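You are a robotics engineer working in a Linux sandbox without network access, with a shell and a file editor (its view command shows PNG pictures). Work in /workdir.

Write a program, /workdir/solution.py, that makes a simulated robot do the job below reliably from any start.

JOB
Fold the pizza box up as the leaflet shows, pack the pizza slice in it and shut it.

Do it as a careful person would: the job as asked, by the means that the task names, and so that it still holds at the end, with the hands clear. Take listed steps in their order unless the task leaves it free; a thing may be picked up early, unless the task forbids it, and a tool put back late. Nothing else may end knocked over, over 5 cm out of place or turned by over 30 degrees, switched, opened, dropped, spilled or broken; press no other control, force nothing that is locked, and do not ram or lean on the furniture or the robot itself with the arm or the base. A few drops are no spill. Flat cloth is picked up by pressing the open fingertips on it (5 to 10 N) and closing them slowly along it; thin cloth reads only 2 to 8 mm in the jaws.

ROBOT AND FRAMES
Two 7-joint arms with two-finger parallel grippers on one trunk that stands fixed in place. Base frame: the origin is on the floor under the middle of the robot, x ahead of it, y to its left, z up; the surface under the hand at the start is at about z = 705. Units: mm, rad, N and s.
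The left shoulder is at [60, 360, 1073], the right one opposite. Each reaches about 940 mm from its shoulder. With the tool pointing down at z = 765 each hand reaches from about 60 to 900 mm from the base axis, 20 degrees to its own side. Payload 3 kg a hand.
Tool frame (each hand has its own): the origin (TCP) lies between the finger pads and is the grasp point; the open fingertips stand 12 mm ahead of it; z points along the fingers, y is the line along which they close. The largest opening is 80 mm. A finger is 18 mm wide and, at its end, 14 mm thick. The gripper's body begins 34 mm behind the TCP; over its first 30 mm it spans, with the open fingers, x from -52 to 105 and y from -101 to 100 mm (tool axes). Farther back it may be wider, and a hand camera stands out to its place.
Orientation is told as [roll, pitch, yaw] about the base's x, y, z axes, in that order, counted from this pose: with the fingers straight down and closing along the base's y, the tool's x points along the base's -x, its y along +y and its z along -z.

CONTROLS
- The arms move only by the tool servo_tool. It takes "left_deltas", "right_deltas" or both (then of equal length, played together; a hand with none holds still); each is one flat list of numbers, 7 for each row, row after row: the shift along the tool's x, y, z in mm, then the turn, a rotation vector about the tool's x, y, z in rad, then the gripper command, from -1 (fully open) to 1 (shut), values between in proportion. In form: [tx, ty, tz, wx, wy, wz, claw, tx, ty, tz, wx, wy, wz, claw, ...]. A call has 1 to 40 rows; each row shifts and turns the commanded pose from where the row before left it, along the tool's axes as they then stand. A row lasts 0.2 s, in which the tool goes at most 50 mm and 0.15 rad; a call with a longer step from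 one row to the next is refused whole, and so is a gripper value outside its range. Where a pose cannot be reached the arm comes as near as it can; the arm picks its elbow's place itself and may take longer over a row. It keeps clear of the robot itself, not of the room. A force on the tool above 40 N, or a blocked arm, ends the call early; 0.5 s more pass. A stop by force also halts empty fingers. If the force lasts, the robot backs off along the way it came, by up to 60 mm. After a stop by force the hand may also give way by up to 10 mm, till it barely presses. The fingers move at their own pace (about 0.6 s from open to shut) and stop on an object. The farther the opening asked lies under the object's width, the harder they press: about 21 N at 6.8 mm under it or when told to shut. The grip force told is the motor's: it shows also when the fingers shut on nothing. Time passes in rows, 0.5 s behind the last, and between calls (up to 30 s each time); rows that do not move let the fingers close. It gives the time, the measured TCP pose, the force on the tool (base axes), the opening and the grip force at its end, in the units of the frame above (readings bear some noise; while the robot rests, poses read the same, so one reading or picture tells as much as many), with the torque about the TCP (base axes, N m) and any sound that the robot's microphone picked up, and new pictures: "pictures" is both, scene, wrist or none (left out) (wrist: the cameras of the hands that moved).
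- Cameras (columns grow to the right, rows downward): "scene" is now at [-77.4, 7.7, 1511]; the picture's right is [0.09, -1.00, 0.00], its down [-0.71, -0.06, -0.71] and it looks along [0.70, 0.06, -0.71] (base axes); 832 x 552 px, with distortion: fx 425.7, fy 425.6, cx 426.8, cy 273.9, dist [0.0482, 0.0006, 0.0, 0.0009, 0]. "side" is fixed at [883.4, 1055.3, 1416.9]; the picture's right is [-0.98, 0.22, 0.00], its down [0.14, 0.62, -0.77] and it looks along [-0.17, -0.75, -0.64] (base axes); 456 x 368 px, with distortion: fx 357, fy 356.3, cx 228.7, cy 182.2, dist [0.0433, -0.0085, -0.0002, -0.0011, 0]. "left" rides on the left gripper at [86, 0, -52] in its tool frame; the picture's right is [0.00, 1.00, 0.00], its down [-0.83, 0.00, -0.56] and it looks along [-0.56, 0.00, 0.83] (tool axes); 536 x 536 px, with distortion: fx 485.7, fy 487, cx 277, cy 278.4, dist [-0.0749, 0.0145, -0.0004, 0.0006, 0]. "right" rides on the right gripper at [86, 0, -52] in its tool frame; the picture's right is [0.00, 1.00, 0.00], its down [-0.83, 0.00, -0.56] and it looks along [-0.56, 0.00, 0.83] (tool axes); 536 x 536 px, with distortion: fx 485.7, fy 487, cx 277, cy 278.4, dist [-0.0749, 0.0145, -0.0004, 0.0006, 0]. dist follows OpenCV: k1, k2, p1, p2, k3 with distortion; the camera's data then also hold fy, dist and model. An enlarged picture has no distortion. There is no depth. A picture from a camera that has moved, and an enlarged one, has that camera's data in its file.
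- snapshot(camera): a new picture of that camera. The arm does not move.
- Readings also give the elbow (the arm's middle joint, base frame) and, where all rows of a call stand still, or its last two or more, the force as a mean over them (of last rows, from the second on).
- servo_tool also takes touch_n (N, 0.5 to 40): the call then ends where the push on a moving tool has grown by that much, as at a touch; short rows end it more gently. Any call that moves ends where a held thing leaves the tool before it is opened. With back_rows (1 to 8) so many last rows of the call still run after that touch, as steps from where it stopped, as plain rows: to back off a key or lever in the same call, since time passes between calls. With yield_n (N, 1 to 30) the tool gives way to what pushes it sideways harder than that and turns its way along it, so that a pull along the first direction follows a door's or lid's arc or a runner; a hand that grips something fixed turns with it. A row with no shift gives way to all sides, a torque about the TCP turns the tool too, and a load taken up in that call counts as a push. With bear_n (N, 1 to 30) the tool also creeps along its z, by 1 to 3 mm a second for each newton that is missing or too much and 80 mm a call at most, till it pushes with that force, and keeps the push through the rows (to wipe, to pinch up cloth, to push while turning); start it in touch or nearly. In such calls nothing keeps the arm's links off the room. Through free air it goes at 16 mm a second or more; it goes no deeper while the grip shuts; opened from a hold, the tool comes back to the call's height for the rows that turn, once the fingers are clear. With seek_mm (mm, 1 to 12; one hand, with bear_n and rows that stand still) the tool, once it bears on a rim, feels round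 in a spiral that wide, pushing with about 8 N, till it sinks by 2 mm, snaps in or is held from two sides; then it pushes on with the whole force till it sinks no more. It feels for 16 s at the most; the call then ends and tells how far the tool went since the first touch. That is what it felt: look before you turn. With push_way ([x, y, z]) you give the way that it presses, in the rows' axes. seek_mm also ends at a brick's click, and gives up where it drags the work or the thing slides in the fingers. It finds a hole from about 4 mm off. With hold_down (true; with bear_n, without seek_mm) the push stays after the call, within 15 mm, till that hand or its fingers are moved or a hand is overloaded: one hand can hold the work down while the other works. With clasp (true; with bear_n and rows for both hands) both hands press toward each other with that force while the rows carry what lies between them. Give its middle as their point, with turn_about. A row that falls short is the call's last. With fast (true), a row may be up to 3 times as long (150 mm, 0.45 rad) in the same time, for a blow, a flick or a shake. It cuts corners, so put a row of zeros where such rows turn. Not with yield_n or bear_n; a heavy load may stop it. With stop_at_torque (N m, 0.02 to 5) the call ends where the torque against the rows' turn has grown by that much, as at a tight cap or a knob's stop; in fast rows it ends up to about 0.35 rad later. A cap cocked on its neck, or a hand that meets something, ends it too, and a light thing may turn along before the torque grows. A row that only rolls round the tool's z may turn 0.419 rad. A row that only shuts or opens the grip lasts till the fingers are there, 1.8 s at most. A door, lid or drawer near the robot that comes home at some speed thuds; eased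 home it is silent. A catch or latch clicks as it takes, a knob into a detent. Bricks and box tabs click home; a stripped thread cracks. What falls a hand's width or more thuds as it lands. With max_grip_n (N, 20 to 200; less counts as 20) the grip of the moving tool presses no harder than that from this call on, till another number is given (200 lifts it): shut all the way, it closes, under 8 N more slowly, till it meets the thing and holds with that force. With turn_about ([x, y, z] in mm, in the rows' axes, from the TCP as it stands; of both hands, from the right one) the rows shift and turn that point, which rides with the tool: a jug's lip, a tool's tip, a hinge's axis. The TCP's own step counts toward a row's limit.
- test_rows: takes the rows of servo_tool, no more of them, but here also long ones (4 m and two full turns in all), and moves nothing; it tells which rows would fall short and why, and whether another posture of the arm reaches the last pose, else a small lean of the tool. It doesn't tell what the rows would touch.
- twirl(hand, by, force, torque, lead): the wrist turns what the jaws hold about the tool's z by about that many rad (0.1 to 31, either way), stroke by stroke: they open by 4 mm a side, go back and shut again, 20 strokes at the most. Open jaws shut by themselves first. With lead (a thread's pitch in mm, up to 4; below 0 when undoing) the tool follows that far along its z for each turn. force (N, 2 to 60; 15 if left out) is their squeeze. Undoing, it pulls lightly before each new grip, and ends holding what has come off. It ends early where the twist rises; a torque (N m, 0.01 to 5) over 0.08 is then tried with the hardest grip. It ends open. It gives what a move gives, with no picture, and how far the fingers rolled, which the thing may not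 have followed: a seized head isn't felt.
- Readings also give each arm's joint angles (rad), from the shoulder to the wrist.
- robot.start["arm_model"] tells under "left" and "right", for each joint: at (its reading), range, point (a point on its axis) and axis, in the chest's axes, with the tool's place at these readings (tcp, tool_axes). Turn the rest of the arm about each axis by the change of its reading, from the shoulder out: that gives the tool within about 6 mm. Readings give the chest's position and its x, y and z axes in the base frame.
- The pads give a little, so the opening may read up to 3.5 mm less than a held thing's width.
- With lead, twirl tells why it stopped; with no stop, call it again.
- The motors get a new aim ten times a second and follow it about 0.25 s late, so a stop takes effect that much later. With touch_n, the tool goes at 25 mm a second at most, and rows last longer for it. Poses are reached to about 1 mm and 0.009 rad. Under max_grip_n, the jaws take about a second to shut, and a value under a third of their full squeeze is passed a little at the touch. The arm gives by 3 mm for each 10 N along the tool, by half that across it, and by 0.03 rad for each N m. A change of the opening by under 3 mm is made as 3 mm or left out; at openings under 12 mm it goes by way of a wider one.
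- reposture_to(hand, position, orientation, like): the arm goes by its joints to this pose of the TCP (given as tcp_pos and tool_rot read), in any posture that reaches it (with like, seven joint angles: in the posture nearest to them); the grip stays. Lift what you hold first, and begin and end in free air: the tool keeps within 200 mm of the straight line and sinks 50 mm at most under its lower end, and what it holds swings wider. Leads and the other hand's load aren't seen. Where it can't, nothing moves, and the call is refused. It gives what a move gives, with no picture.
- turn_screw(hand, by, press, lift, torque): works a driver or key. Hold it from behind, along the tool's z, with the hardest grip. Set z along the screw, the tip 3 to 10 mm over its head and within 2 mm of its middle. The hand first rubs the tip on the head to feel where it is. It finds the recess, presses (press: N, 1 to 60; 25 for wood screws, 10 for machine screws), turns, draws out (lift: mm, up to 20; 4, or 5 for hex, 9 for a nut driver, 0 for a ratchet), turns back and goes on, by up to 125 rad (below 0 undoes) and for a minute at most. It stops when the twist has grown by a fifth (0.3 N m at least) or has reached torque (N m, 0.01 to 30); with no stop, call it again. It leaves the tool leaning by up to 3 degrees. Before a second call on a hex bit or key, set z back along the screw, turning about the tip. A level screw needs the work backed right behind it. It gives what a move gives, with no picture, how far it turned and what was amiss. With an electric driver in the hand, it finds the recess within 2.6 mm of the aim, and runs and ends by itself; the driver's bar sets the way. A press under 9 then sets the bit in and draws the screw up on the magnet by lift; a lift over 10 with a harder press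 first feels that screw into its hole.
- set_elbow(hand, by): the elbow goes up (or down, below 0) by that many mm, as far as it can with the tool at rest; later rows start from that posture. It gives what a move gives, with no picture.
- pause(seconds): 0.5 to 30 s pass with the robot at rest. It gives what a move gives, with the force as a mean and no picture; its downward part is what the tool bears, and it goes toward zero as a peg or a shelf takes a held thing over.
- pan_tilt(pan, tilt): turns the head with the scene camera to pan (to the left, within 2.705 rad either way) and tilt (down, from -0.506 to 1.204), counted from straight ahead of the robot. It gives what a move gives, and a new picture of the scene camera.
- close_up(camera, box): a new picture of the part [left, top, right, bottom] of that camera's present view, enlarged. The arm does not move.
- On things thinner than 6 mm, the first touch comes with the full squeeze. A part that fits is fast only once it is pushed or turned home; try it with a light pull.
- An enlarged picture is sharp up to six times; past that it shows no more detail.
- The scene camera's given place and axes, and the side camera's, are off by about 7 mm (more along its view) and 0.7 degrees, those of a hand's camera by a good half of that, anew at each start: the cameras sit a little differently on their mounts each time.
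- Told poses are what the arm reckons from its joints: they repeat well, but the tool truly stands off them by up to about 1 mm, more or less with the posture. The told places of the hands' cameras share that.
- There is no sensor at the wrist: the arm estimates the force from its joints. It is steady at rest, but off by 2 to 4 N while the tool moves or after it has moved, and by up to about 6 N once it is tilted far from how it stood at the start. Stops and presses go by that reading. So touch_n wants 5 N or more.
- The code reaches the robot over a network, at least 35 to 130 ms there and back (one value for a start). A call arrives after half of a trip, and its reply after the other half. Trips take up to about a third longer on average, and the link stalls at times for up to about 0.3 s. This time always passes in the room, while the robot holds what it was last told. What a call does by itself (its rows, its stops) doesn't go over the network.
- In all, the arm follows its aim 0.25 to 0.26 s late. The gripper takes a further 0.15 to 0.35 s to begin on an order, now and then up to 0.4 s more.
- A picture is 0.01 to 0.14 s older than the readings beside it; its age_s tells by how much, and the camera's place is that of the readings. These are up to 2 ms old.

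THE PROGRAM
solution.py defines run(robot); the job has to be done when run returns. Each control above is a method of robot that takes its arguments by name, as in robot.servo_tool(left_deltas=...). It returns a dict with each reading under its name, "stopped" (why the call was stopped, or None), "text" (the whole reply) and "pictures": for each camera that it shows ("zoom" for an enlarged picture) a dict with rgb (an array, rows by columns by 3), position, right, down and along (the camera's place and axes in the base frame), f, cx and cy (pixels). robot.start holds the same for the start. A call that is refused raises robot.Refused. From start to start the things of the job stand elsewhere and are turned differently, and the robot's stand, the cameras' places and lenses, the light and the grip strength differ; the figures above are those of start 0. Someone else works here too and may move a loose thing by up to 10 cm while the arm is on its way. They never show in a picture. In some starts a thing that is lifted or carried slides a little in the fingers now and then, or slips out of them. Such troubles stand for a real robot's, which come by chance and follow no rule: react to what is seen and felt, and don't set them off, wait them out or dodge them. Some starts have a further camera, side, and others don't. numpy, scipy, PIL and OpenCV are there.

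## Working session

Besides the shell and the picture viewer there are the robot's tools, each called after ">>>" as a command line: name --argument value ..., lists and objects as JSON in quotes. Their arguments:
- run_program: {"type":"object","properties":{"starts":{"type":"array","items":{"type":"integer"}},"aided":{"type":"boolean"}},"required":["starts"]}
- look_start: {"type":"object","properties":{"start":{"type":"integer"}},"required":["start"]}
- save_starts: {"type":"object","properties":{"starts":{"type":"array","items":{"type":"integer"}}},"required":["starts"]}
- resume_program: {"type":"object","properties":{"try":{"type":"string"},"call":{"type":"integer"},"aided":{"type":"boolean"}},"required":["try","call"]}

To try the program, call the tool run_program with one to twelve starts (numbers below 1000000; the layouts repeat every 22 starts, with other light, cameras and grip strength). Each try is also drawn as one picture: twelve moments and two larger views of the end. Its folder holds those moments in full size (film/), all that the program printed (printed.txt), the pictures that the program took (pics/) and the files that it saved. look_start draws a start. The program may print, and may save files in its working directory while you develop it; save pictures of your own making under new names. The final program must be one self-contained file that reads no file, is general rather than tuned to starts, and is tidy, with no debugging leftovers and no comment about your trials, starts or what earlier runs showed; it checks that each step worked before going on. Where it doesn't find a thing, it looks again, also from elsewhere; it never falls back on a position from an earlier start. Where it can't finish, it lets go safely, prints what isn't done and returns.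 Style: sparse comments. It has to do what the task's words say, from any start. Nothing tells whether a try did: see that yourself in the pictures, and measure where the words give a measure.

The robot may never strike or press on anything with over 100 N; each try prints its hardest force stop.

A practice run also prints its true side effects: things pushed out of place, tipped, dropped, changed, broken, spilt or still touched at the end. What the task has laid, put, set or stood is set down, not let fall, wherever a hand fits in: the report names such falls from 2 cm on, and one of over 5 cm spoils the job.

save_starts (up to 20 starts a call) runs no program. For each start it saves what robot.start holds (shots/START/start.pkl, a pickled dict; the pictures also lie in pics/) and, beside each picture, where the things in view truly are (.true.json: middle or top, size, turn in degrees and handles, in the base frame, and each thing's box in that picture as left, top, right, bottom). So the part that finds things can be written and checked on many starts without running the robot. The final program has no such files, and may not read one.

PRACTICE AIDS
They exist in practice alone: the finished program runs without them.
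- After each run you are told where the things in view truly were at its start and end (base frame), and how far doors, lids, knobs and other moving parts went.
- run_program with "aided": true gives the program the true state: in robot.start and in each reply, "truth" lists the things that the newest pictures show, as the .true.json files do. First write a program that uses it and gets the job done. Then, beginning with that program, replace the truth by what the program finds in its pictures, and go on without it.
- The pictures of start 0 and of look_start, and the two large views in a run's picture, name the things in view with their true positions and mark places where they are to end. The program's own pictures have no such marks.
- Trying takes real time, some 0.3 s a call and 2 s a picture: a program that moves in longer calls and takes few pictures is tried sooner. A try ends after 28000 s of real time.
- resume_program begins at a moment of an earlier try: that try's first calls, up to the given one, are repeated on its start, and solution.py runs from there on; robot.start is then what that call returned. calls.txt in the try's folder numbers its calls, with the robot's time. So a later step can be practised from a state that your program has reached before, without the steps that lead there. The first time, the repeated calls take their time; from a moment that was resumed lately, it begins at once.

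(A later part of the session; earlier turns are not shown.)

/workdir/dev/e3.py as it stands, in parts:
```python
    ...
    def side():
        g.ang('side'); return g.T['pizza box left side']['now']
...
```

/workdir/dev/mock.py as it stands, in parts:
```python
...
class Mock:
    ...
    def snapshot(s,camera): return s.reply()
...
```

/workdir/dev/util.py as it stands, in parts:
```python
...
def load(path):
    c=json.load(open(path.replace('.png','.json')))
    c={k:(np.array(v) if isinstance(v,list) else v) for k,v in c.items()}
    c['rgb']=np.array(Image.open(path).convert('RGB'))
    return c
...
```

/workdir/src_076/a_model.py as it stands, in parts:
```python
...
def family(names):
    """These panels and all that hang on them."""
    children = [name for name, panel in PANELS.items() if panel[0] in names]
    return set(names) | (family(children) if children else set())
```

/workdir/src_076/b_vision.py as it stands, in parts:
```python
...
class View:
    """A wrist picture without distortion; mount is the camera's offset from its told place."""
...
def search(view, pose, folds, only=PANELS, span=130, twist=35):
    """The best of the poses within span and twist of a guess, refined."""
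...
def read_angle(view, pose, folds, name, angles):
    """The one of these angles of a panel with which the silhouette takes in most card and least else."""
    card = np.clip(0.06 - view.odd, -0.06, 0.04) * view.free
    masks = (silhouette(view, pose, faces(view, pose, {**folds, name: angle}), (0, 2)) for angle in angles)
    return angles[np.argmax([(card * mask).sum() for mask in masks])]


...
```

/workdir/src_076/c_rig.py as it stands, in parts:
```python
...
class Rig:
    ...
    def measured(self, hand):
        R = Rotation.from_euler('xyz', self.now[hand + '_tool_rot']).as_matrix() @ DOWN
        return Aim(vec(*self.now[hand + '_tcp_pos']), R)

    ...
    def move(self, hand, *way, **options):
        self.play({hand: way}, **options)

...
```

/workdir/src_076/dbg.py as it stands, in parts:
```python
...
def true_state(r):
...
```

View /tmp/c.png

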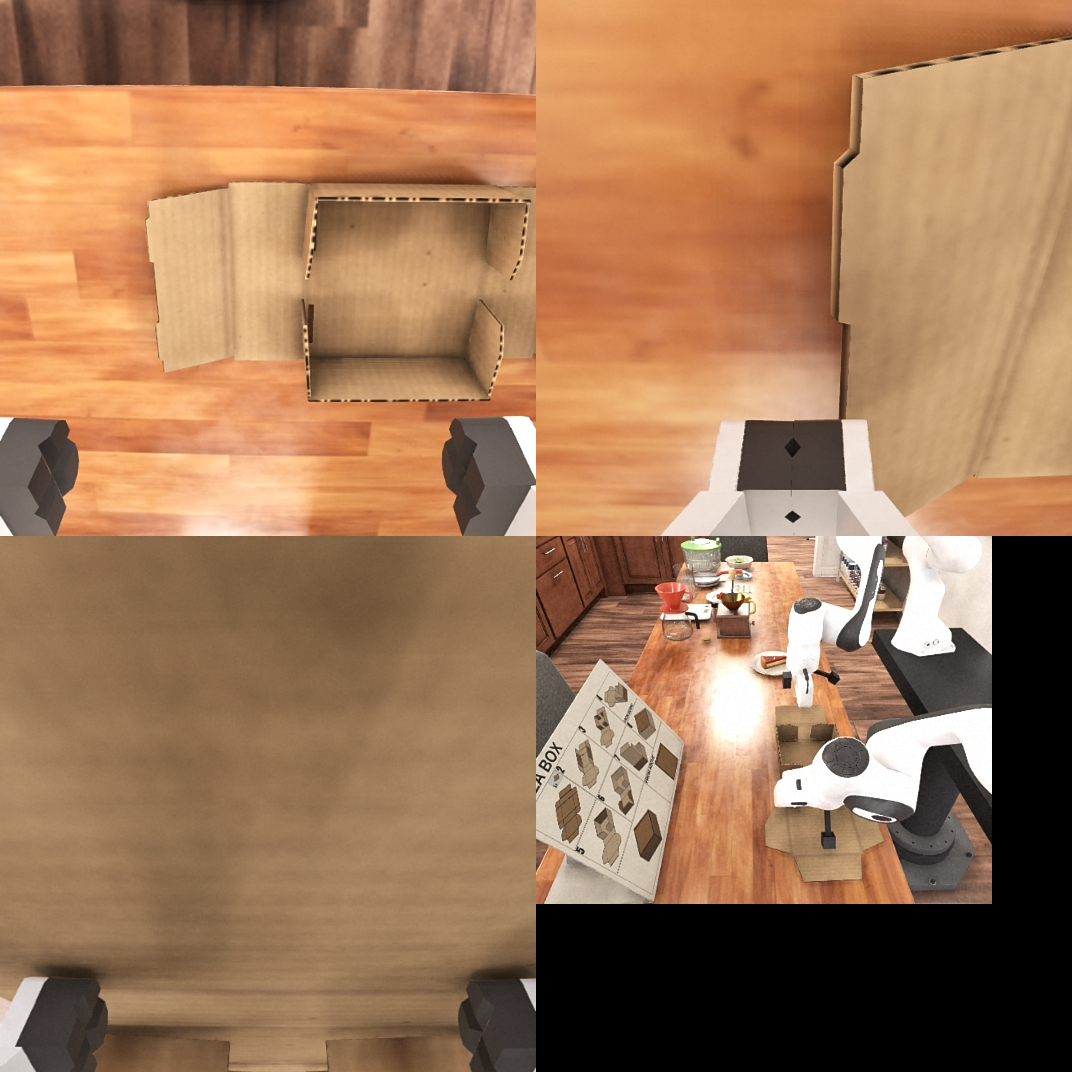

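```bash
cd /workdir; for r in runs/075_start* runs/069_start*; do dev/tr ${r#runs/} 8 9 | grep "SEE top" | head -1; done | tr '\n' ';'; echo
cat > src/p2.py <<'E'
def run(robot):
    job=Job(robot); s=job; P=s.robot
    m=s.measured('right'); yaw=np.degrees(robot.start['right_tool_rot'][2])
    crease, way, length, _, R = EDGES['top']; side=-np.round(R.T@way)
    def mk(start):
        depth = min(length / 4, length * sin(start) - 8)
        def at(r, t, out=0, step=40):
            touch = side * (14 + depth / 3 if side[1] else 9.5) + TIP - depth * Z
            if t > 108: touch, r = side * (14 if side[1] else 6) + TIP, r - 0.9 * depth
            radial, normal = way * cos(t) + Z * sin(t), Z * cos(t) - way * sin(t)
            return s.at(crease + r * radial + 1.5 * (Z - normal) + out * way, R, touch, gap=0, step=step)
        return at
    s.pose=vec(0,0,yaw)
    start=min(np.arange(33.75,10,-2),key=lambda t:abs(mk(t)(length,t,12).place[2]-m.place[2]))
    at=mk(start); s.pose=vec(*(m.place-at(length,start,12).place)[:2],yaw)
    r=P.snapshot(camera='right'); T,a,p=true_state(r)
    print('start',start,'pose',s.pose,'true',p,a.get('top'),a.get('inner'))
    s.aim['right']=s.aim['right'].but(gap=0); P.trace=True
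    try:
        for t in np.linspace(start,140,16)[:9]: s.move('right',at(length-1,t,step=5))
    except Trouble as e: print(e)
    print(open('trace.txt').read())
E
src/mk dbg p2
```

```text
  SEE top=34/32 (-0.9,-0.3,0.0 q1.0);  SEE top=34/36 (-1.4,-0.6,0.0 q1.0);  SEE top=34/35 (-1.3,0.0,-0.2 q1.0);  SEE top=34/32 (-3.6,-1.4,0.1 q1.0);  SEE top=34/35 (-1.0,-1.2,0.3 q1.0);  SEE top=34/31 (-1.9,-1.0,0.4 q1.0);  SEE top=34/35 (-2.2,-1.4,-0.1 q1.0);  SEE top=34/32 (-1.3,-0.9,0.1 q1.0);  SEE top=34/33 (-2.1,-1.2,-0.6 q1.0);  SEE top=34/30 (-1.4,-0.7,-0.2 q1.0);  SEE top=34/32 (-1.0,-0.9,0.4 q1.0);  SEE top=34/32 (-1.6,-2.0,-0.2 q1.0);  SEE top=34/35 (-1.6,-0.5,0.1 q1.0);  SEE top=34/33 (-2.6,-0.9,-0.3 q1.0);  SEE top=34/35 (-2.6,-0.3,0.3 q1.0);  SEE top=34/31 (-2.4,-0.1,0.2 q1.0);  SEE top=34/34 (-2.0,-0.7,0.3 q1.0);  SEE top=34/33 (-1.5,-2.0,0.3 q1.0);  SEE top=34/34 (-1.3,-0.8,0.5 q1.0);  SEE top=34/31 (-1.2,-0.8,0.1 q1.0);  SEE top=34/32 (-2.4,-1.6,-0.1 q1.0);  SEE top=34/35 (-1.8,0.1,-0.1 q1.0);  SEE top=34/35 (-1.0,-0.1,-0.0 q1.0);  SEE top=34/30 (-2.3,-2.2,-0.5 q1.0);
```

>>> resume_program --try "076_start233" --call 141 --aided true

```text
start 233: the program ran to its end; ended at 372 s after 7 calls; force stops 1, the hardest at 40 N; side effects: slice box lid is still touched; picture: runs/078_start233/film.png
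truly, at the start (base frame, mm): pizza box middle [589.0, 66.0, 706.0], turned 26.0 degrees; pizza slice middle [584.0, -278.0, 726.0], turned -76.0 degrees; pizza box inside top [588.0, 67.0, 708.0], turned 26.0 degrees; pizza box back wall middle [543.0, 159.0, 706.0], turned to -0.0 degrees (shut 90.0, open 0.0); pizza box lid middle [500.0, 247.0, 706.0], turned to 0.0 degrees (shut 90.0, open 0.0); pizza box left back ear middle [450.0, 109.0, 706.0], turned to 0.0 degrees (shut 90.0, open 0.0); pizza box left lid wing middle [414.0, 209.0, 706.0], turned to 0.0 degrees (shut 90.0, open 0.0); pizza box right lid wing middle [583.0, 292.0, 706.0], turned to 0.0 degrees (shut 90.0, open 0.0); pizza box right back ear middle [640.0, 202.0, 706.0], turned to 0.0 degrees (shut 90.0, open 0.0); pizza plate middle [588.0, -276.0, 714.0], turned -76.0 degrees; pizza box lid flap middle [458.0, 332.0, 706.0], turned to 0.0 degrees (shut 90.0, open 0.0); pizza box left side middle [494.0, 19.0, 706.0], turned to -0.0 degrees (shut 90.0, open 0.0); pizza box right side middle [684.0, 113.0, 706.0], turned to -0.0 degrees (shut 90.0, open 0.0); coffee mill crank middle [740.0, -637.0, 903.0], turned to 0.0 degrees (shut 0.0, open 360.0); pizza box front wall middle [635.0, -27.0, 706.0], turned to -0.0 degrees (shut 90.0, open 0.0); coffee mill middle [740.0, -570.0, 788.0], turned -90.0 degrees
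truly, at the end (base frame, mm): pizza box middle [527.0, 199.0, 707.0], turned 1.0 degrees; pizza slice middle [584.0, -278.0, 726.0], turned -76.0 degrees; pizza box inside top [527.0, 201.0, 708.0], turned 1.0 degrees; pizza box inner wall middle [529.0, 35.0, 725.0], turned to 1.5 degrees (shut 90.0, open 0.0); pizza box lid middle [525.0, 401.0, 706.0], turned to 0.0 degrees (shut 90.0, open 0.0); pizza box back wall middle [526.0, 303.0, 707.0], turned to -0.0 degrees (shut 90.0, open 0.0); pizza box wall top middle [529.0, 63.0, 709.0], turned to 28.5 degrees (shut 90.0, open 0.0); pizza box right back ear middle [575.0, 272.0, 737.0], turned to 86.8 degrees (shut 90.0, open 0.0); pizza box left back ear middle [478.0, 271.0, 737.0], turned to 87.1 degrees (shut 90.0, open 0.0); pizza box right lid wing middle [619.0, 406.0, 707.0], turned to 0.1 degrees (shut 90.0, open 0.0); pizza box front wall middle [529.0, 95.0, 707.0], turned to 0.5 degrees (shut 90.0, open 0.0); pizza box left lid wing middle [431.0, 404.0, 707.0], turned to 0.1 degrees (shut 90.0, open 0.0); pizza box left front ear middle [480.0, 126.0, 737.0], turned to 85.7 degrees (shut 90.0, open 0.0); pizza box right front ear middle [577.0, 127.0, 737.0], turned to 85.5 degrees (shut 90.0, open 0.0); pizza box lid flap middle [524.0, 495.0, 707.0], turned to 0.0 degrees (shut 90.0, open 0.0); pizza box right side middle [605.0, 200.0, 736.0], turned to 88.0 degrees (shut 90.0, open 0.0)
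truly, parts that move: pizza box back wall turns from 90 (shut) to 0 (open) degrees: -0 at the start, -2.8 to 1.1 on the way, -0 at the end; pizza box lid turns from 90 (shut) to 0 (open) degrees: 0 at the start, 0 to 2.1 on the way, 0 at the end; pizza box left back ear turns from 90 (shut) to 0 (open) degrees: 0 at the start, -27.8 to 147.3 on the way, 87.1 at the end; pizza box left lid wing turns from 90 (shut) to 0 (open) degrees: 0 at the start, 0 to 0.1 on the way, 0.1 at the end; pizza box right lid wing turns from 90 (shut) to 0 (open) degrees: 0 at the start, 0 to 0.1 on the way, 0.1 at the end; pizza box right back ear turns from 90 (shut) to 0 (open) degrees: 0 at the start, -28 to 146.8 on the way, 86.8 at the end; pizza box lid flap turns from 90 (shut) to 0 (open) degrees: 0 at the start, 0 to 0 on the way, 0 at the end; pizza box left side turns from 90 (shut) to 0 (open) degrees: -0 at the start, -0 to 148.2 on the way, 87.7 at the end
start 33.75 pose [525.83219153 184.01486002   0.80214091] true [527.58061522 189.01467905   0.70598753] 28.5 1.4
stopped in row 2 (right hand): the force on the tool passed its limit at 40 N (the readings are from after the stop); the commanded pose is now the measured one
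1  snap _run_code<_run_module_as_main top=28 far_back=87 near_back=87 near_front=86 far_front=86 far=88 @527.6,189.0,0.7 
2 366.4 serv _run_code<_run_module_as_main r tip -0.4,-206.2,17.6 F -0.7,-0.8,0.1 g 0.0 23.0N @527.6,189.0,0.7 
3 367.4 serv _run_code<_run_module_as_main r tip -0.2,-201.8,23.9 F 1.2,-0.7,-1.1 g 0.0 22.8N @527.6,189.0,0.7 
4 368.4 serv _run_code<_run_module_as_main r tip -0.6,-196.9,29.7 F 0.4,-1.0,-1.2 g 0.0 22.8N @527.6,189.0,0.7 
5 369.4 serv _run_code<_run_module_as_main r tip -0.4,-192.4,34.7 F -0.7,-4.9,0.6 g 0.0 22.6N inner=3 top=34 @527.6,189.0,0.7 
6 370.3 serv _run_code<_run_module_as_main r tip -0.3,-187.6,40.0 F -2.5,-7.5,4.8 g 0.0 22.8N inner=4 top=39 @527.6,189.0,0.7 
7 371.6 serv _run_code<_run_module_as_main r tip 1.0,-182.1,44.4 F 0.1,-0.1,-1.3 g 10.0 1.6N inner=2 top=28 @527.4,199.0,0.7 !stopped in row 2 (right hand): the force on the tool passed its limit at 40 N (the readings are from after the stop); the commanded pose is now the me
```

```bash
cd /workdir; cat src/a_model.py | sed -n 1,140p; sed -n 1,260p src/b_vision.py
```

```text
"""Fold the pizza box as the leaflet shows, pack the slice in it and shut it.

Box frame: origin under the middle of the bottom, u across the box (away from the robot),
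v toward the lid, z up from the table. Lengths in mm, angles in degrees.
"""
from typing import NamedTuple

import cv2
import numpy as np
from scipy.ndimage import map_coordinates
from scipy.optimize import least_squares
from scipy.spatial.transform import Rotation

TABLE = 705.0
HANDS = ('left', 'right')
OTHER = {'left': 'right', 'right': 'left'}
SHOULDER = {'left': np.array([60.0, 360.0]), 'right': np.array([60.0, -360.0])}
DOWN = np.diag([-1.0, 1.0, -1.0])
U, V, Z = np.eye(3)
PLATE_RADIUS, PLATE_FLOOR = 85, 5
SLICE_TOP, SAUCE_OFFSET, SAUCE_AREA = 30, 5.5, 2060


class Trouble(Exception):
    """A step did not come out as it should."""


def vec(*x):
    return np.array(x, float)


def sin(a):
    return np.sin(np.radians(a))


def cos(a):
    return np.cos(np.radians(a))


def turn(*w):
    return Rotation.from_rotvec(w, degrees=True).as_matrix()


def ori(yaw, lean_u=0, lean_v=0):
    """Fingers down and turned by yaw, then the wrist leaned toward +u and +v."""
    return turn(-lean_v, lean_u, 0) @ turn(0, 0, yaw) @ DOWN


def frame(pose):
    """Axes and origin of a thing that lies on the table at (x, y, yaw)."""
    return turn(0, 0, pose[2]), vec(pose[0], pose[1], TABLE)


# ---------------------------------------------------------------- the blank

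def both_halves(half):
    return half + [(-u, v) for u, v in half[::-1]]


def blank_panels():
    """name: (parent, point on the crease, way from the crease to the free edge, outline)"""
    panels = {
        'base': (None, None, None, both_halves([(76.5, -74.1), (76.5, 74.1)])),
        'front': ('base', (0, -74.1), (0, -1), both_halves([(76.5, -133), (76.5, -74.1)])),
        'top': ('front', (0, -133), (0, -1), both_halves([(73.7, -140), (73.7, -133)])),
        'inner': ('top', (0, -140), (0, -1), both_halves(
            [(22.5, -197.5), (24.5, -200), (54, -200), (56, -197.5), (70, -197.5), (73.7, -140)])),
        'back': ('base', (0, 74.1), (0, 1), both_halves([(76.5, 74.1), (76.5, 133)])),
        'lid': ('back', (0, 133), (0, 1), both_halves([(72, 133), (72, 271)])),
        'flap': ('lid', (0, 271), (0, 1), both_halves([(67, 271), (56, 320.5)]))}
    side = [(76.5, -70.7), (135.8, -70.7), (135.8, 70.7), (76.5, 70.7)]
    ear = [(79, 70.7), (134, 70.7), (134, 111), (124.5, 130.3), (79, 130.3)]
    wing = [(72, 138.5), (80, 140), (90.5, 145.5), (101, 156.5), (112, 173.5), (122.5, 193), (122.5, 244),
            (72, 264)]
    for name, k in (('near', -1), ('far', 1)):
        panels[name] = ('base', (k * 76.5, 0), (k, 0), [(k * u, v) for u, v in side])
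        panels[name + '_wing'] = ('lid', (k * 72, 202), (k, 0), [(k * u, v) for u, v in wing])
        for end, j in (('_front', -1), ('_back', 1)):
            panels[name + end] = (name, (k * 106, j * 70.7), (0, j), [(k * u, j * v) for u, v in ear])
    return panels


PANELS = blank_panels()


def placed(name, folds):
    """Rotation and shift that take a panel from the flat blank to its folded place."""
    parent, hinge, way, _ = PANELS[name]
    if parent is None:
        return np.eye(3), np.zeros(3)
    R, t = placed(parent, folds)
    hinge = vec(*hinge, 1.5)
    Q = turn(*np.cross(vec(*way, 0), Z) * folds.get(name, 0))
    return R @ Q, t + R @ (hinge - Q @ hinge)


def family(names):
    """These panels and all that hang on them."""
    children = [name for name, panel in PANELS.items() if panel[0] in names]
    return set(names) | (family(children) if children else set())

# ---------------------------------------------------------------- seeing

class View:
    """A wrist picture without distortion; mount is the camera's offset from its told place."""

    def __init__(self, picture, hand, mount=np.zeros(6)):
        f, fy = picture['f'], picture.get('fy', picture['f'])
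        self.K = np.array([[f, 0, picture['cx']], [0, fy, picture['cy']], [0, 0, 1.0]])
        self.rgb = cv2.undistort(np.ascontiguousarray(picture['rgb']), self.K,
                                 np.array(picture.get('dist', np.zeros(5)), float)).astype(np.float32)
        self.axes = np.array([picture[k] for k in ('right', 'down', 'along')], float).T
        self.place = np.array(picture['position'], float)
        self.hand, self.mount = hand, mount
        self.odd = None
        rows, cols = self.rgb.shape[:2]
        self.free = np.zeros((rows, cols), np.uint8)
        self.free[6:-6, 6:-6] = 1
        self.free[int(0.77 * rows):, :int(0.21 * cols)] = 0
        self.free[int(0.77 * rows):, int(0.82 * cols):] = 0

    def learn(self, pose, folds, share=None):
        """Rate how far each pixel's hue is from the card's at the same brightness.

        The card is taken to be the yellowest share, in percent, of what lies in its silhouette at pose."""
        share = share or (40 if folds['lid'] > 50 else 80)  # the lid's outside is printed in red
        rgb = cv2.GaussianBlur(self.rgb, (0, 0), 0.8)
        light = np.log(rgb + 8)
        shade, hue = light[..., 1], -np.diff(light)
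        burnt = np.clip((rgb[..., 0] - 240) / 12, 0, 1)  # where red is clipped, only green over blue tells
        rank = hue[..., 1] * (1 - burnt) - 1.5 * hue[..., 0]
        inside = cv2.erode(silhouette(self, pose, faces(self, pose, folds)), np.ones((7, 7))) * self.free > 0
        if inside.sum() < 500:
            inside = self.free > 0
        levels, card = np.percentile(shade[inside], (8, 25, 50, 75, 92, 98), method='nearest'), []
        for level in levels:
            band = inside & (np.abs(shade - level) < 0.03)
            card.append(np.median(hue[band][rank[band] >= np.percentile(rank[band], 100 - share)], 0))
        levels = [levels[0] - 0.6, *levels, levels[-1] + 0.6]
        card = np.array([card[0] + (0.06, 0.04), *card, card[-1] - (0.2, 0.1)])
        red, yellow = (hue[..., i] - np.interp(shade, levels, card[:, i]) for i in (0, 1))
        self.odd = np.maximum(red, 0) + np.maximum(-0.6 * yellow, 1.5 * burnt * yellow)

    def eye(self):
        return self.place + self.axes @ self.mount[:3]

    def project(self, points):
        d = (points - self.eye()) @ (self.axes @ turn(*self.mount[3:])) @ self.K.T
        return d[..., :2] / np.maximum(d[..., 2:], 1)

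    def hide(self, points):
        ahead = points[(points - self.place) @ self.axes[:, 2] > 60]
        if len(ahead):
            cv2.fillConvexPoly(self.free, cv2.convexHull(self.polygon(ahead)), 0)

    def polygon(self, points):
        return np.int32(np.clip(self.project(points), -5e3, 5e3).round())

    def sees(self, px):
        return sample(self.free, px, 0) > 0

    def plan(self, height, cell):
        """The picture laid on a level plane, rows along x; also which cells it shows, and their places."""
        gaze = self.axes[:, 2]
        middle = self.eye() + gaze * (TABLE + height - self.eye()[2]) / gaze[2]
        steps = np.arange(-300, 300, cell)
        grid = np.stack(np.meshgrid(steps, steps, [0], indexing='ij'), -1)[:, :, 0] + middle
        px = self.project(grid).astype(np.float32)
        return cv2.remap(self.rgb, px[..., 0], px[..., 1], cv2.INTER_LINEAR), self.sees(px), grid[..., :2]


def sample(image, px, order=1):
    return map_coordinates(image, [px[..., 1], px[..., 0]], order=order, mode='nearest')


def on_table(pose, points):
    B, o = frame(pose)
    return points @ B.T + o


def faces(view, pose, folds):
    """name: (corners of the face that is turned to the camera, the way through the card from it)"""
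    B, o = frame(pose)
    found = {}
    for name, (_, _, _, corners) in PANELS.items():
        R, t = placed(name, folds)
        inner = (B.T @ (view.eye() - o) - t) @ R[:, 2] > 1.5
        found[name] = vec(*[(*c, 3 * inner) for c in corners]) @ R.T + t, R[:, 2] * (1 - 2 * inner)
    return found


def silhouette(view, pose, panels, depths=(0,)):
    mask = np.zeros_like(view.free)
    for corners, through in panels.values():
        for depth in depths:
            cv2.fillPoly(mask, [view.polygon(on_table(pose, corners + depth * through))], 1)
    return mask


def outline(view, pose, folds, only=PANELS):
    """Points of the box's silhouette in the box frame, each with a way along and out of its edge."""
    panels, found = faces(view, pose, folds), []
    for corners, through in (panels[name] for name in only):
        for a, b in zip(corners, np.roll(corners, -1, 0)):
            length = np.linalg.norm(b - a)
            along = (b - a) / length
            out = np.cross(along, through)
            out *= np.sign(out @ (a - corners.mean(0)))
            cut = 2 * through * (out[2] > 0.8)  # the cut edge of a standing panel shows too
            found += [(a + cut + along * s, along, out) for s in np.arange(3.5, length - 3, 5)]
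    edge, mask = np.array(found), silhouette(view, pose, panels)
    px, normal = edge_pixels(view, pose, edge)
    return edge[sample(mask, px + 4 * normal, 0) + sample(mask, px + 8 * normal, 0) == 0]


def edge_pixels(view, pose, edge):
    px, along, out = (view.project(on_table(pose, edge[:, 0] + d)) for d in (0, edge[:, 1], edge[:, 2]))
    normal = (along - px)[:, ::-1] * (1, -1)
    normal /= np.linalg.norm(normal, axis=1)[:, None] + 1e-9
    return px, normal * np.sign(((out - px) * normal).sum(1))[:, None]


def trust(edge):
    """Standing panels count for less: they are in shade, and their angles are less sure."""
    return 0.25 + 0.75 * np.cross(edge[:, 1], edge[:, 2])[:, 2] ** 2


def borne_out(view, px, normal):
    """Whether there is card inside these points of an edge and something else outside."""
    inside, outside = (sample(view.odd, px + s * normal) for s in (-4, 4))
    return (inside < 0.12) & (outside > inside + 0.04)


def agreement(view, pose, folds, only=PANELS):
    """The share of the visible silhouette that the picture bears out."""
    edge = outline(view, pose, folds, only)
    px, normal = edge_pixels(view, pose, edge)
    weight = trust(edge) * view.sees(px)
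    return weight @ borne_out(view, px, normal) / max(weight.sum(), 12)


def matches(view, pose, edge, reach):
    px, normal = edge_pixels(view, pose, edge)
    s = np.arange(-reach - 2, reach + 2.1, 0.5)
    line = sample(view.odd, px[:, None] + s[:, None] * normal[:, None])
    inside, s = line[:, :-8], s[4:-4]
    rise = (line[:, 7:-1] - line[:, 1:-7]) * (inside < 0.25)
    best = (np.minimum(rise, 0.3) + 0.05 * rise - 0.03 * (s / reach) ** 2).argmax(1)
    weight = np.clip(rise, 0, None) ** 2 * (np.abs(s - s[best][:, None]) < 1.6)
    hit = px + normal * ((weight @ s) / (weight.sum(1) + 1e-9))[:, None]
    good = view.sees(px) & (rise[np.arange(len(px)), best] > 0.04)
    return edge[good, 0], hit[good], normal[good], trust(edge[good])


def fit(views, pose, folds, only=PANELS, mounts=None, near=False):
    """Refine the box's pose on its silhouette; with mounts, the cameras' offsets as well."""
    x = np.r_[pose, np.concatenate([mounts[h] for h in HANDS]) if mounts else []]

    def adopt(x):
        if mounts:
            mounts.update(zip(HANDS, x[3:].reshape(2, 6)))
            for view in views:
                view.mount = mounts[view.hand]

    def misfit(x):
        adopt(x)
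        gaps = np.concatenate([((view.project(on_table(x, p)) - hit) * n).sum(1)
                               for view, (p, hit, n, _) in zip(views, pairs)])
        weights = np.concatenate([pair[3] for pair in pairs])
        gaps = np.sign(gaps) * np.sqrt(weights * np.log1p((gaps / soft) ** 2)) * soft
        prior = x[3:] / np.tile([2, 2, 5, 0.25, 0.25, 0.25], 2) if mounts else []
        return np.r_[gaps, (x[:3] - pose) * (0.4 if near else 0.02), prior]

    for view in views:
        view.learn(pose, folds)
    for reach, soft in ((14, 4), (9, 2), (5, 1), (3, 0.7))[2 * near:]:
        pairs = [matches(view, x, outline(view, x, folds, only), reach) for view in views]
        x = least_squares(misfit, x, x_scale='jac', max_nfev=15).x
        adopt(x)
    return x[:3], min(agreement(view, x, folds, only) for view in views)


def search(view, pose, folds, only=PANELS, span=130, twist=35):
    """The best of the poses within span and twist of a guess, refined."""
    steps = np.arange(-span, span + 1, 6.0)
    shifts = np.stack(np.meshgrid(steps, steps, [0.0]), -1).reshape(-1, 1, 3)
    view.learn(pose, folds, 10)
    odd = cv2.GaussianBlur(np.minimum(view.odd, 0.4), (0, 0), 2.5)
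    tops = []
    for yaw in pose[2] + np.arange(-twist, twist + 1, 2.5):
        guess = vec(pose[0], pose[1], yaw)
        edge = outline(view, guess, folds, only)[::2]
        a, b = (view.project(on_table(guess, edge[:, 0] + s * edge[:, 2]) + shifts) for s in (-5, 5))
        inside, outside = sample(odd, a, 0), sample(odd, b, 0)
        score = (np.clip(outside - inside, -0.08, 0.15) * (inside < 0.15) * view.sees(a)).sum(1)
        tops.append((score.max(), guess + shifts[score.argmax(), 0]))
    tops.sort(key=lambda top: -top[0])
    return max((fit([view], guess, folds, only) for _, guess in tops[:2]), key=lambda found: found[1])


def read_angle(view, pose, folds, name, angles):
    """The one of these angles of a panel with which the silhouette takes in most card and least else."""
    card = np.clip(0.06 - view.odd, -0.06, 0.04) * view.free
    masks = (silhouette(view, pose, faces(view, pose, {**folds, name: angle}), (0, 2)) for angle in angles)
    return angles[np.argmax([(card * mask).sum() for mask in masks])]


def find_slice(view, floor):
    """Middle and heading (tip to crust) of the red-topped wedge that lies at the height floor."""
    rgb, seen, grid = view.plan(floor + SLICE_TOP, 1.0)
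    redness = np.log(rgb + 8) @ (1, -2, 1) * seen
    found, misfit = None, 0.38 * SAUCE_AREA
    for least in (0.42, 0.28, 0.18):  # an overexposed picture shows less red
        sauce = cv2.morphologyEx(np.uint8(redness > least), cv2.MORPH_CLOSE, np.ones((3, 3)))
        for contour in cv2.findContours(sauce, cv2.RETR_EXTERNAL, cv2.CHAIN_APPROX_SIMPLE)[0]:
            area, hull = cv2.contourArea(contour), cv2.convexHull(contour)
            if abs(area - SAUCE_AREA) > misfit or area < 0.8 * cv2.contourArea(hull):
                continue
            cells = grid[cv2.fillConvexPoly(np.zeros_like(sauce), hull, 1) > 0]
            middle = cells.mean(0)
            spread, ways = np.linalg.eigh(np.cov(cells.T))
            skew = (((cells - middle) @ ways[:, 1]) ** 3).mean() / spread[1] ** 1.5
            way = ways[:, 1] * -np.sign(skew)
            if 7 < spread[0] ** 0.5 < 12 and 17 < spread[1] ** 0.5 < 25 and abs(skew) > 0.3:
                found = vec(*middle - SAUCE_OFFSET * way, np.degrees(np.arctan2(way[1], way[0])))
                misfit = abs(area - SAUCE_AREA)
    return found


def find_plate(view, near):
    """Middle of the pale disc at or beside a point."""
    rgb, seen, grid = view.plan(16, 2.0)
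    red = np.where(seen, np.clip(np.log(rgb + 8) @ (1, -1, 0), 0.05, 0.35), 0.2)
    radius = 2 * np.hypot(*np.mgrid[-48:49, -48:49])
    outside, inside = (np.abs(radius - r) < 4 for r in (PLATE_RADIUS + 5, PLATE_RADIUS - 5))
    rim = cv2.filter2D(red, -1, outside / outside.sum() - inside / inside.sum())
    rim[np.linalg.norm(grid - near[:2], axis=-1) > 200] = 0
    return grid.reshape(-1, 2)[rim.argmax()] if rim.max() > 0.12 else None


def find_table_edge(view, plate):
    """The x of the last strong line across the picture on the near side of the plate."""
    rgb, seen, grid = view.plan(0, 2.0)
    rows = (seen.sum(1) > 60) & (grid[:, 0, 0] < plate[0] - PLATE_RADIUS - 20)
    if rows.sum() < 20:
        return None
    shade = np.nanmedian(np.where(seen[..., None], np.log(rgb + 8), np.nan)[rows], 1)
    rise = np.abs(shade[4:] - shade[:-4]).sum(1)
    strong = np.flatnonzero(rise > max(0.8, 0.6 * rise.max()))
    return grid[rows, 0, 0][strong[-1]] + 1 if len(strong) else None
```

```bash
cd /workdir; ls dev; cat > dev/refit.py <<'E'
import sys,glob,json,numpy as np
from PIL import Image
np.set_printoptions(suppress=True,precision=2)
exec(open('/workdir/src/a_model.py').read()+open('/workdir/src/b_vision.py').read())
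def pic(f):
    j=json.load(open(f[:-3]+'json')); j['rgb']=np.array(Image.open(f).convert('RGB')); return j
if __name__=='__main__':
    fs=sorted(glob.glob(f'runs/{sys.argv[1]}/pics/*.png')); print([f.split('/')[-1][:-4] for f in fs]); print({k:v for k,v in pic(fs[5]).items() if k!='rgb'})
E
python3 dev/refit.py 076_start233;  python3 dev/refit.py 076_start239 | head -1
```

```text
b_vision_old.py
bench.py
bench2.py
bench3.py
bench4.py
bench5.py
blank.png
boxm.py
cal.py
crop.py
e1.py
e10.py
e11.py
e12.py
e13.py
e14.py
e15.py
e16.py
e17.py
e18.py
e19.py
e2.py
e3.py
e4.py
e5.py
e6.py
e7.py
e8.py
e9.py
film.py
grip.png
grips.py
hang.py
holdf.py
kin.py
leaf.png
lib.py
m2.py
m3.py
mk
mock.py
mock2.py
mont.py
nul.py
ortho.png
ortho_raw.png
ov.py
ov0.png
ov1.png
ov2.py
pale.py
piv.py
probe.py
prys.py
rep.py
replay.py
res
rolls.py
slices.py
steps.py
steps_ok043.py
summ.py
swv.py
tr
tv1.py
tv2.py
tv3.py
tv4.py
tv5.py
util.py
['000_left', '000_right', '000_scene', '000_side', '001_left', '003_right', '006_left', '022_left', '025_left', '027_left', '030_left', '035_right', '037_right', '040_right', '045_left', '061_left', '077_left', '097_left', '108_left', '156_right', '173_right', '185_right', '196_right', '236_left', '238_left', '247_left', '249_left', '255_left', '271_left', '279_left', '293_left', '301_left', '316_left', '324_left', '332_right', '338_left', '347_left', '355_left', '359_right', '361_right', '363_right', '393_left', '401_right', '408_left', '430_left']
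{'position': [415.5, -180.2, 1111.4], 'right': [0.0041, 1.0, -0.0036], 'down': [0.9649, -0.003, 0.2628], 'along': [0.2629, -0.0045, -0.9649], 'f': 485.7, 'cx': 277.0, 'cy': 278.4, 'fy': 487.0, 'dist': [-0.0749, 0.0145, -0.0004, 0.0006, 0], 'model': 'radial', 'age_s': 0.038}
['000_left', '000_right', '000_scene', '000_side', '001_left', '003_right', '006_left', '028_left', '033_left', '036_left', '041_left', '043_right', '046_right', '049_right', '054_left', '080_left', '092_left', '112_left', '123_left', '171_right', '188_right', '200_right', '211_right', '257_left', '259_left', '267_left', '269_left', '276_left', '293_left', '300_left', '315_left', '323_left', '339_left', '346_left', '355_right', '360_left', '370_left', '377_left', '382_right', '385_right', '387_right', '411_left', '420_right', '426_left', '448_left']
```

```bash
cd /workdir; cat > dev/refit2.py <<'E'
import sys; sys.argv=sys.argv; __name__='x'
exec(open('/workdir/dev/refit.py').read())
def go(run,names,guess,later):
    P=lambda n:pic(f'runs/{run}/pics/{n}.png'); H=lambda n:n.split('_')[1]
    folds=dict.fromkeys(PANELS,0.0); mounts={h:np.zeros(6) for h in HANDS}
    v=View(P(names[0]),'left',mounts['left']); pose,q=fit([v],search(v,guess,folds)[0],folds,PANELS,mounts); print(pose,q)
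    views=[View(P(n),H(n),mounts[H(n)]) for n in names[1:]]
    pose,q=fit(views,pose,folds,PANELS,mounts); print(pose,q,mounts)
    r=.6*(138+.4*24)
    folds.update(near=r,far=r,near_back=88.8,far_back=88.8,near_front=87,far_front=87)
    for n,top in later:
        folds['top']=top; v=View(P(n),H(n),mounts[H(n)])
        p0=pose; pose,q=fit([v],p0,folds,sorted(PANELS),near=True); print(n,'near',pose,q)
        print('   wide',fit([v],p0,folds,sorted(PANELS)), 'no top',fit([v],p0,folds,sorted(set(PANELS)-family(['top'])),near=True),fit([v],p0,folds,sorted(set(PANELS)-family(['top']))))
        if top:
            for t in (24,27,30,33.75): print('    ',t,fit([v],p0,{**folds,'top':t},sorted(PANELS),near=True))
            print('   read',read_angle(v,pose,folds,'top',np.arange(top,-1,-2.)))
go('076_start233',['022_left','025_left','027_left','030_left','035_right','037_right','040_right'],vec(527,185,0),[('156_right',0),('173_right',33.75),('185_right',33.75)])
go('076_start239',['028_left','033_left','036_left','041_left','043_right','046_right','049_right'],vec(550,200,0),[('171_right',0),('188_right',33.75),('200_right',33.75)])
E
python3 dev/refit2.py
```

```text
[528.75 180.29  -0.29] 1.0
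[528.59 186.59   0.15] 0.9964028776978417 {'left': array([-1.32, -5.51, -1.77, -0.02,  0.01, -0.4 ]), 'right': array([ 3.69,  1.05,  0.92, -0.23,  0.19,  0.01])}
156_right near [526.28 187.33   0.99] 0.9923391119631736
   wide (array([526.27, 187.33,   0.99]), np.float64(0.9923391119631736)) no top (array([526.27, 187.85,   0.53]), np.float64(0.9880287076292933)) (array([526.25, 188.18,   0.52]), np.float64(0.9850749670481408))
173_right near [526.26 187.37   0.89] 0.9808648934502736
   wide (array([526.25, 187.37,   0.89]), np.float64(0.9808648934502736)) no top (array([526.22, 189.1 ,   0.61]), np.float64(0.9876972585120872)) (array([526.24, 189.61,   0.58]), np.float64(0.9876972585120873))
     24 (array([526.32, 190.16,   1.11]), np.float64(0.9845380515171821))
     27 (array([526.29, 189.49,   0.99]), np.float64(0.9916612458992325))
     30 (array([526.27, 188.64,   0.91]), np.float64(0.9916253304205744))
     33.75 (array([526.26, 187.37,   0.89]), np.float64(0.9808648934502736))
   read 33.75
185_right near [527.48 191.7    1.81] 0.7301997292570385
   wide (array([526.95, 203.02,   1.14]), np.float64(0.9714539812537836)) no top (array([527.19, 188.1 ,   0.83]), np.float64(0.8243940026713092)) (array([527.06, 196.81,   0.86]), np.float64(0.8593612526819748))
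     24 (array([527.21, 186.99,   0.89]), np.float64(0.5761939313197312))
     27 (array([527.21, 189.94,   1.12]), np.float64(0.6126530327270697))
     30 (array([527.69, 190.42,   1.96]), np.float64(0.719920299454138))
     33.75 (array([527.48, 191.7 ,   1.81]), np.float64(0.7301997292570385))
   read 33.75
[554.51 175.03  -0.04] 0.967479674796748
[554.52 173.75  -0.26] 0.9311740890688259 {'left': array([ 2.85,  0.91,  5.58, -0.04, -0.31,  0.09]), 'right': array([ 3.95,  3.76, -3.36,  0.4 ,  0.24,  0.17])}
171_right near [554.55 173.81   0.15] 0.9923243836026431
   wide (array([554.56, 173.81,   0.14]), np.float64(0.9923243836026431)) no top (array([554.35, 174.36,  -0.33]), np.float64(0.9880998700919843)) (array([554.35, 174.44,  -0.33]), np.float64(0.9880998700919843))
188_right near [554.59 174.17   0.01] 0.9895693432646754
   wide (array([554.6 , 174.15,   0.01]), np.float64(0.9895693432646754)) no top (array([554.59, 175.53,  -0.24]), np.float64(1.0)) (array([554.59, 175.66,  -0.25]), np.float64(0.9970281891145135))
     24 (array([554.77, 176.84,   0.13]), np.float64(0.9767556637809252))
     27 (array([554.7 , 176.26,   0.15]), np.float64(0.9979747093994257))
     30 (array([554.66, 175.45,   0.09]), np.float64(0.997949603614363))
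     33.75 (array([554.59, 174.17,   0.01]), np.float64(0.9895693432646754))
   read 33.75
200_right near [555.89 178.52   0.85] 0.7430689356305527
   wide (array([555.56, 189.15,   0.18]), np.float64(0.9869958222961652)) no top (array([555.6 , 174.9 ,  -0.07]), np.float64(0.8386935919909593)) (array([555.65, 185.81,  -0.14]), np.float64(0.9179598071029667))
     24 (array([555.56, 175.74,   0.03]), np.float64(0.5707273945600092))
     27 (array([555.6 , 176.29,   0.1 ]), np.float64(0.5908343004000459))
     30 (array([556.15, 176.76,   1.08]), np.float64(0.7267845663954509))
     33.75 (array([555.89, 178.52,   0.85]), np.float64(0.7430689356305527))
   read 33.75
```

```bash
cd /workdir; for r in runs/075_start* runs/069_start*; do echo -n "${r#runs/} "; dev/tr ${r#runs/} 8 9 | grep "push<\|pry<" | sed -n '1p;/push/{p;q}' | cut -d' ' -f3,6 | tr '\n' ' '; dev/tr ${r#runs/} 8 9 | grep "SEE top" | head -1; done; sed -n '/^STEP 6/,/^STEP 9/p' runs/075_start219/trace.txt | cut -c1-130 | head -60
```

```text
075_start10 pry<stand_up 1.1,-217.2,1.5 push<stand_up 0.7,-219.0,18.3   SEE top=34/32 (-0.9,-0.3,0.0 q1.0)
075_start13 pry<stand_up -0.3,-219.6,0.9 push<stand_up 0.0,-222.4,17.8   SEE top=34/36 (-1.4,-0.6,0.0 q1.0)
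075_start168 pry<stand_up -0.4,-219.6,1.3 push<stand_up -0.4,-221.8,18.5   SEE top=34/35 (-1.3,0.0,-0.2 q1.0)
075_start212 pry<stand_up -1.6,-220.9,1.2 push<stand_up -1.3,-222.0,18.5   SEE top=34/32 (-3.6,-1.4,0.1 q1.0)
075_start213 pry<stand_up -0.6,-219.4,2.0 push<stand_up -0.9,-221.6,17.0   SEE top=34/35 (-1.0,-1.2,0.3 q1.0)
075_start214 pry<stand_up -0.9,-219.8,1.6 push<stand_up -0.7,-222.4,18.9   SEE top=34/31 (-1.9,-1.0,0.4 q1.0)
075_start216 pry<stand_up 0.3,-219.6,1.5 push<stand_up 0.5,-222.6,17.7   SEE top=34/35 (-2.2,-1.4,-0.1 q1.0)
075_start218 pry<stand_up -1.4,-220.1,1.3 push<stand_up -0.5,-222.3,18.8   SEE top=34/32 (-1.3,-0.9,0.1 q1.0)
075_start219 pry<stand_up 0.2,-217.6,1.3 push<stand_up -0.2,-220.0,18.0   SEE top=34/33 (-2.1,-1.2,-0.6 q1.0)
075_start230 pry<stand_up 0.6,-217.3,1.1 push<stand_up 0.9,-219.1,19.3   SEE top=34/30 (-1.4,-0.7,-0.2 q1.0)
075_start56 pry<stand_up -0.1,-219.4,1.7 push<stand_up -0.0,-221.5,18.1   SEE top=34/32 (-1.0,-0.9,0.4 q1.0)
075_start8 pry<stand_up -0.0,-220.9,1.4 push<stand_up 0.4,-222.1,18.6   SEE top=34/32 (-1.6,-2.0,-0.2 q1.0)
069_start201 pry<stand_up -0.4,-219.3,1.4 push<stand_up -0.1,-222.2,17.8   SEE top=34/35 (-1.6,-0.5,0.1 q1.0)
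069_start207 pry<stand_up -0.3,-219.7,0.9 push<stand_up -0.1,-222.0,19.2   SEE top=34/33 (-2.6,-0.9,-0.3 q1.0)
069_start209 pry<stand_up -0.2,-219.7,1.3 push<stand_up -0.2,-221.6,17.5   SEE top=34/35 (-2.6,-0.3,0.3 q1.0)
069_start210 pry<stand_up 0.1,-218.6,0.9 push<stand_up -0.1,-222.5,18.2   SEE top=34/31 (-2.4,-0.1,0.2 q1.0)
069_start212 pry<stand_up -0.9,-218.8,0.8 push<stand_up -0.9,-220.8,17.3   SEE top=34/34 (-2.0,-0.7,0.3 q1.0)
069_start213 pry<stand_up -0.4,-220.0,1.8 push<stand_up -0.7,-222.3,19.0   SEE top=34/33 (-1.5,-2.0,0.3 q1.0)
069_start214 pry<stand_up -1.1,-218.9,1.5 push<stand_up -0.6,-221.3,16.9   SEE top=34/34 (-1.3,-0.8,0.5 q1.0)
069_start215 pry<stand_up 0.2,-219.7,1.6 push<stand_up 0.2,-222.7,19.1   SEE top=34/31 (-1.2,-0.8,0.1 q1.0)
069_start216 pry<stand_up 1.1,-219.6,1.4 push<stand_up -0.1,-222.5,19.1   SEE top=34/32 (-2.4,-1.6,-0.1 q1.0)
069_start217 pry<stand_up -0.5,-220.4,0.8 push<stand_up -1.5,-222.8,18.8   SEE top=34/35 (-1.8,0.1,-0.1 q1.0)
069_start218 pry<stand_up -0.8,-219.5,1.1 push<stand_up -0.4,-222.2,18.4   SEE top=34/35 (-1.0,-0.1,-0.0 q1.0)
069_start219 pry<stand_up -0.5,-216.2,1.3 push<stand_up -0.7,-219.1,18.9   SEE top=34/30 (-2.3,-2.2,-0.5 q1.0)
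STEP 6
109 265.6 serv swing<press l tip -0.9,160.1,139.2 F 0.9,0.6,0.2 g 79.6 0.0N inner=0 @581.7,162.9,1.2 
110 267.8 serv press<hold l tip -1.9,159.7,7.4 F 0.1,0.2,-0.1 g 79.6 0.1N @581.6,163.0,1.0 
111 270.0 serv bear<bear_down l tip -1.7,159.9,6.9 F -3.6,-0.3,13.0 g 79.2 0.0N @581.6,163.0,1.0 
112 271.4 serv swing<pinch r tip -0.5,-181.6,92.1 F 1.2,0.6,1.2 g 79.9 0.0N @581.6,163.0,1.0 
113 273.5 serv swing<pinch r tip -84.8,-114.3,97.3 F 3.0,1.7,-0.9 g 40.0 0.0N @581.6,162.9,1.0 
114 279.3 serv pinch<fold_ear r tip -86.4,-114.0,40.5 F 2.5,3.8,0.2 g 2.9 21.8N @582.3,162.8,1.2 
115 280.5 serv pinch<fold_ear r tip -86.4,-114.0,40.5 F 2.4,3.8,0.2 g 2.9 21.8N @582.3,162.8,1.2 
116 289.1 serv fold_ear<g r tip -53.1,-35.6,41.7 F 4.0,2.9,0.2 g 2.9 22.0N near_front=144 @582.6,162.9,1.2 
117 297.6 paus pause<fold_ear @582.6,162.9,1.2 
118 301.5 serv fold_ear<g r tip -34.0,-73.6,42.1 F 3.5,2.4,1.2 g 2.9 22.0N near_front=86 @583.3,163.0,1.3 
119 303.5 serv let_go<fold_ear r tip -33.9,-74.3,92.1 F 1.9,1.2,-0.4 g 23.8 0.0N @583.3,163.0,1.3 
STEP 7
120 306.4 serv swing<pinch r tip 84.6,-114.3,99.1 F 0.9,3.2,0.6 g 40.0 0.2N @583.3,162.9,1.3 
121 310.2 serv pinch<fold_ear r tip 85.9,-114.6,41.4 F 3.9,3.4,0.8 g 2.2 42.5N far_front=-9 front=-0 @582.6,162.9,1.2 
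122 311.4 serv pinch<fold_ear r tip 86.1,-114.5,41.4 F 4.0,3.3,0.6 g 2.5 22.5N @582.6,163.0,1.0 
123 319.9 serv fold_ear<g r tip 49.4,-32.6,42.6 F 0.6,9.4,0.1 g 2.5 23.1N far_front=145 lid=3 back=-4 @583.2,160.0,0.8 
124 328.5 paus pause<fold_ear @582.8,160.0,0.8 
125 332.3 serv fold_ear<g r tip 32.4,-74.0,43.5 F 1.8,5.0,1.1 g 2.5 22.2N far_front=88 back=-2 @583.9,160.1,1.3 
126 334.7 serv let_go<fold_ear r tip 32.8,-75.2,92.3 F 4.0,1.3,-0.4 g 23.4 0.1N lid=1 @583.6,160.9,1.2 
STEP 8
127 336.9 serv bear<bear_down l tip -0.1,158.4,6.7 F -2.2,-2.1,21.0 g 79.6 0.0N @583.6,160.9,1.2 
128 338.8 serv swing<go r tip -80.8,-96.5,291.4 F 2.6,1.6,-1.5 g 79.6 0.0N @583.6,160.9,1.2 
129  snap view<view @583.6,160.9,1.2 
  SEE  (-1.9,-0.5,-0.4 q1.0)
130 341.4 serv swing<pry r tip -0.5,-223.9,89.9 F 4.1,1.9,-0.5 g 39.6 0.0N @583.6,160.9,1.2 
131 342.8 repo keep_elbow<swing @583.6,160.9,1.2 
132 345.6 serv pry<stand_up r tip 0.2,-217.6,1.3 F -0.9,0.1,6.7 g 0.0 0.1N @583.6,160.9,1.2 
133 347.2 serv pry<stand_up r tip 0.8,-215.3,1.4 F 1.3,-0.5,3.2 g 0.0 0.0N @583.6,160.9,1.2 
134 348.0 serv pry<stand_up r tip 1.0,-213.7,1.5 F 2.4,-2.0,3.4 g 0.0 0.1N @583.6,160.9,1.2 
135 348.7 serv pry<stand_up r tip 0.7,-212.1,1.4 F 2.3,-3.7,1.9 g 0.0 0.0N @583.6,160.9,1.2 
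136 349.5 serv pry<stand_up r tip 0.4,-210.9,1.5 F 3.7,-3.8,1.2 g 0.0 0.1N @583.6,160.9,1.2 
137 350.3 serv pry<stand_up r tip 0.6,-209.8,1.3 F 1.4,-4.0,3.4 g 0.0 0.1N @583.6,160.9,1.2 
138 351.1 serv pry<stand_up r tip 0.6,-209.7,1.3 F 0.9,-5.5,4.0 g 0.0 0.1N @583.6,160.9,1.2 
139 351.8 serv pry<stand_up r tip 0.6,-209.6,1.4 F 0.7,-8.1,4.6 g 0.0 0.1N @583.6,160.9,1.2 
140 352.6 serv pry<stand_up r tip 0.6,-209.4,1.4 F 0.0,-11.1,5.3 g 0.0 0.0N @583.7,161.1,1.2 
141 361.2 serv pry<stand_up r tip 0.6,-174.8,54.7 F 1.1,-5.6,7.6 g 0.0 0.1N inner=19 back=-0 top=44 @583.7,163.1,1.2 
142 363.2 serv pry<stand_up r tip 0.9,-162.2,56.8 F 4.9,-1.1,2.1 g 0.0 0.1N top=58 @583.7,163.1,1.2 
143 365.6 serv pry<stand_up r tip 0.1,-227.5,32.3 F 2.5,2.8,-1.1 g 0.0 0.1N inner=6 top=26 @583.7,163.0,1.2 
144 368.3 serv swing<go r tip -79.2,-95.3,289.6 F 2.0,2.6,-1.4 g 79.6 0.1N @583.6,163.2,1.2 
145  snap view<view @583.6,163.2,1.2 
  SEE top=34/33 (-2.1,-1.2,-0.6 q1.0)
146 370.9 serv swing<push r tip 0.1,-227.8,77.0 F 3.6,0.7,0.7 g 40.3 0.0N @583.7,163.1,1.2 
147 372.7 serv push<stand_up r tip -0.2,-220.0,18.0 F 1.4,1.0,-0.1 g 1.8 0.1N @583.7,163.1,1.2 
148 379.9 serv push<stand_up r tip 0.5,-116.6,32.7 F 3.2,0.8,4.5 g 0.0 33.3N inner=16 top=121 @584.1,163.1,1.3 
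149 388.4 paus pause<push top=122 @584.1,163.1,1.3 
150 391.8 serv push<stand_up r tip 0.6,-199.3,42.0 F 3.6,1.6,0.0 g 0.0 33.3N inner=7 top=72 @583.9,163.1,1.3 
151 394.0 serv swing<go r tip -79.0,-94.9,289.4 F 2.1,0.3,-0.6 g 79.6 0.0N @584.0,163.2,1.3 
152  snap view<view @584.0,163.2,1.3 
  SEE  (-2.2,-2.7,-0.7 q0.9)
153 396.2 serv swing<pinch r tip 0.4,-144.9,97.5 F 2.4,1.3,-0.6 g 59.8 0.1N @583.9,163.1,1.3 
154 401.0 serv pinch<raise_front r tip -0.3,-142.4,43.5 F 2.9,6.2,2.1 g 3.2 19.9N inner=10 top=67 @583.7,162.9,1.2 
155 402.2 serv pinch<raise_front r tip -0.4,-142.2,43.5 F 1.8,6.8,1.7 g 3.2 20.0N @583.7,162.9,1.2 
156 409.6 serv raise_front<g r tip 0.7,-57.5,101.3 F 0.7,-1.0,-0.2 g 2.9 17.1N inner=-2 top=30 front=85 near_front=89 far_front=89
157 418.1 paus pause<raise_front @584.9,163.0,1.4 
158 420.4 serv raise_front<g r tip 0.4,-94.9,90.9 F 2.8,2.0,-0.5 g 2.9 21.4N inner=5 top=59 front=47 near_front=85 far_front=86 @5
159 422.3 serv let_go<raise_front r tip 0.6,-95.4,131.2 F 2.7,3.0,-0.3 g 40.0 0.1N @584.3,163.0,1.3 
STEP 9
```

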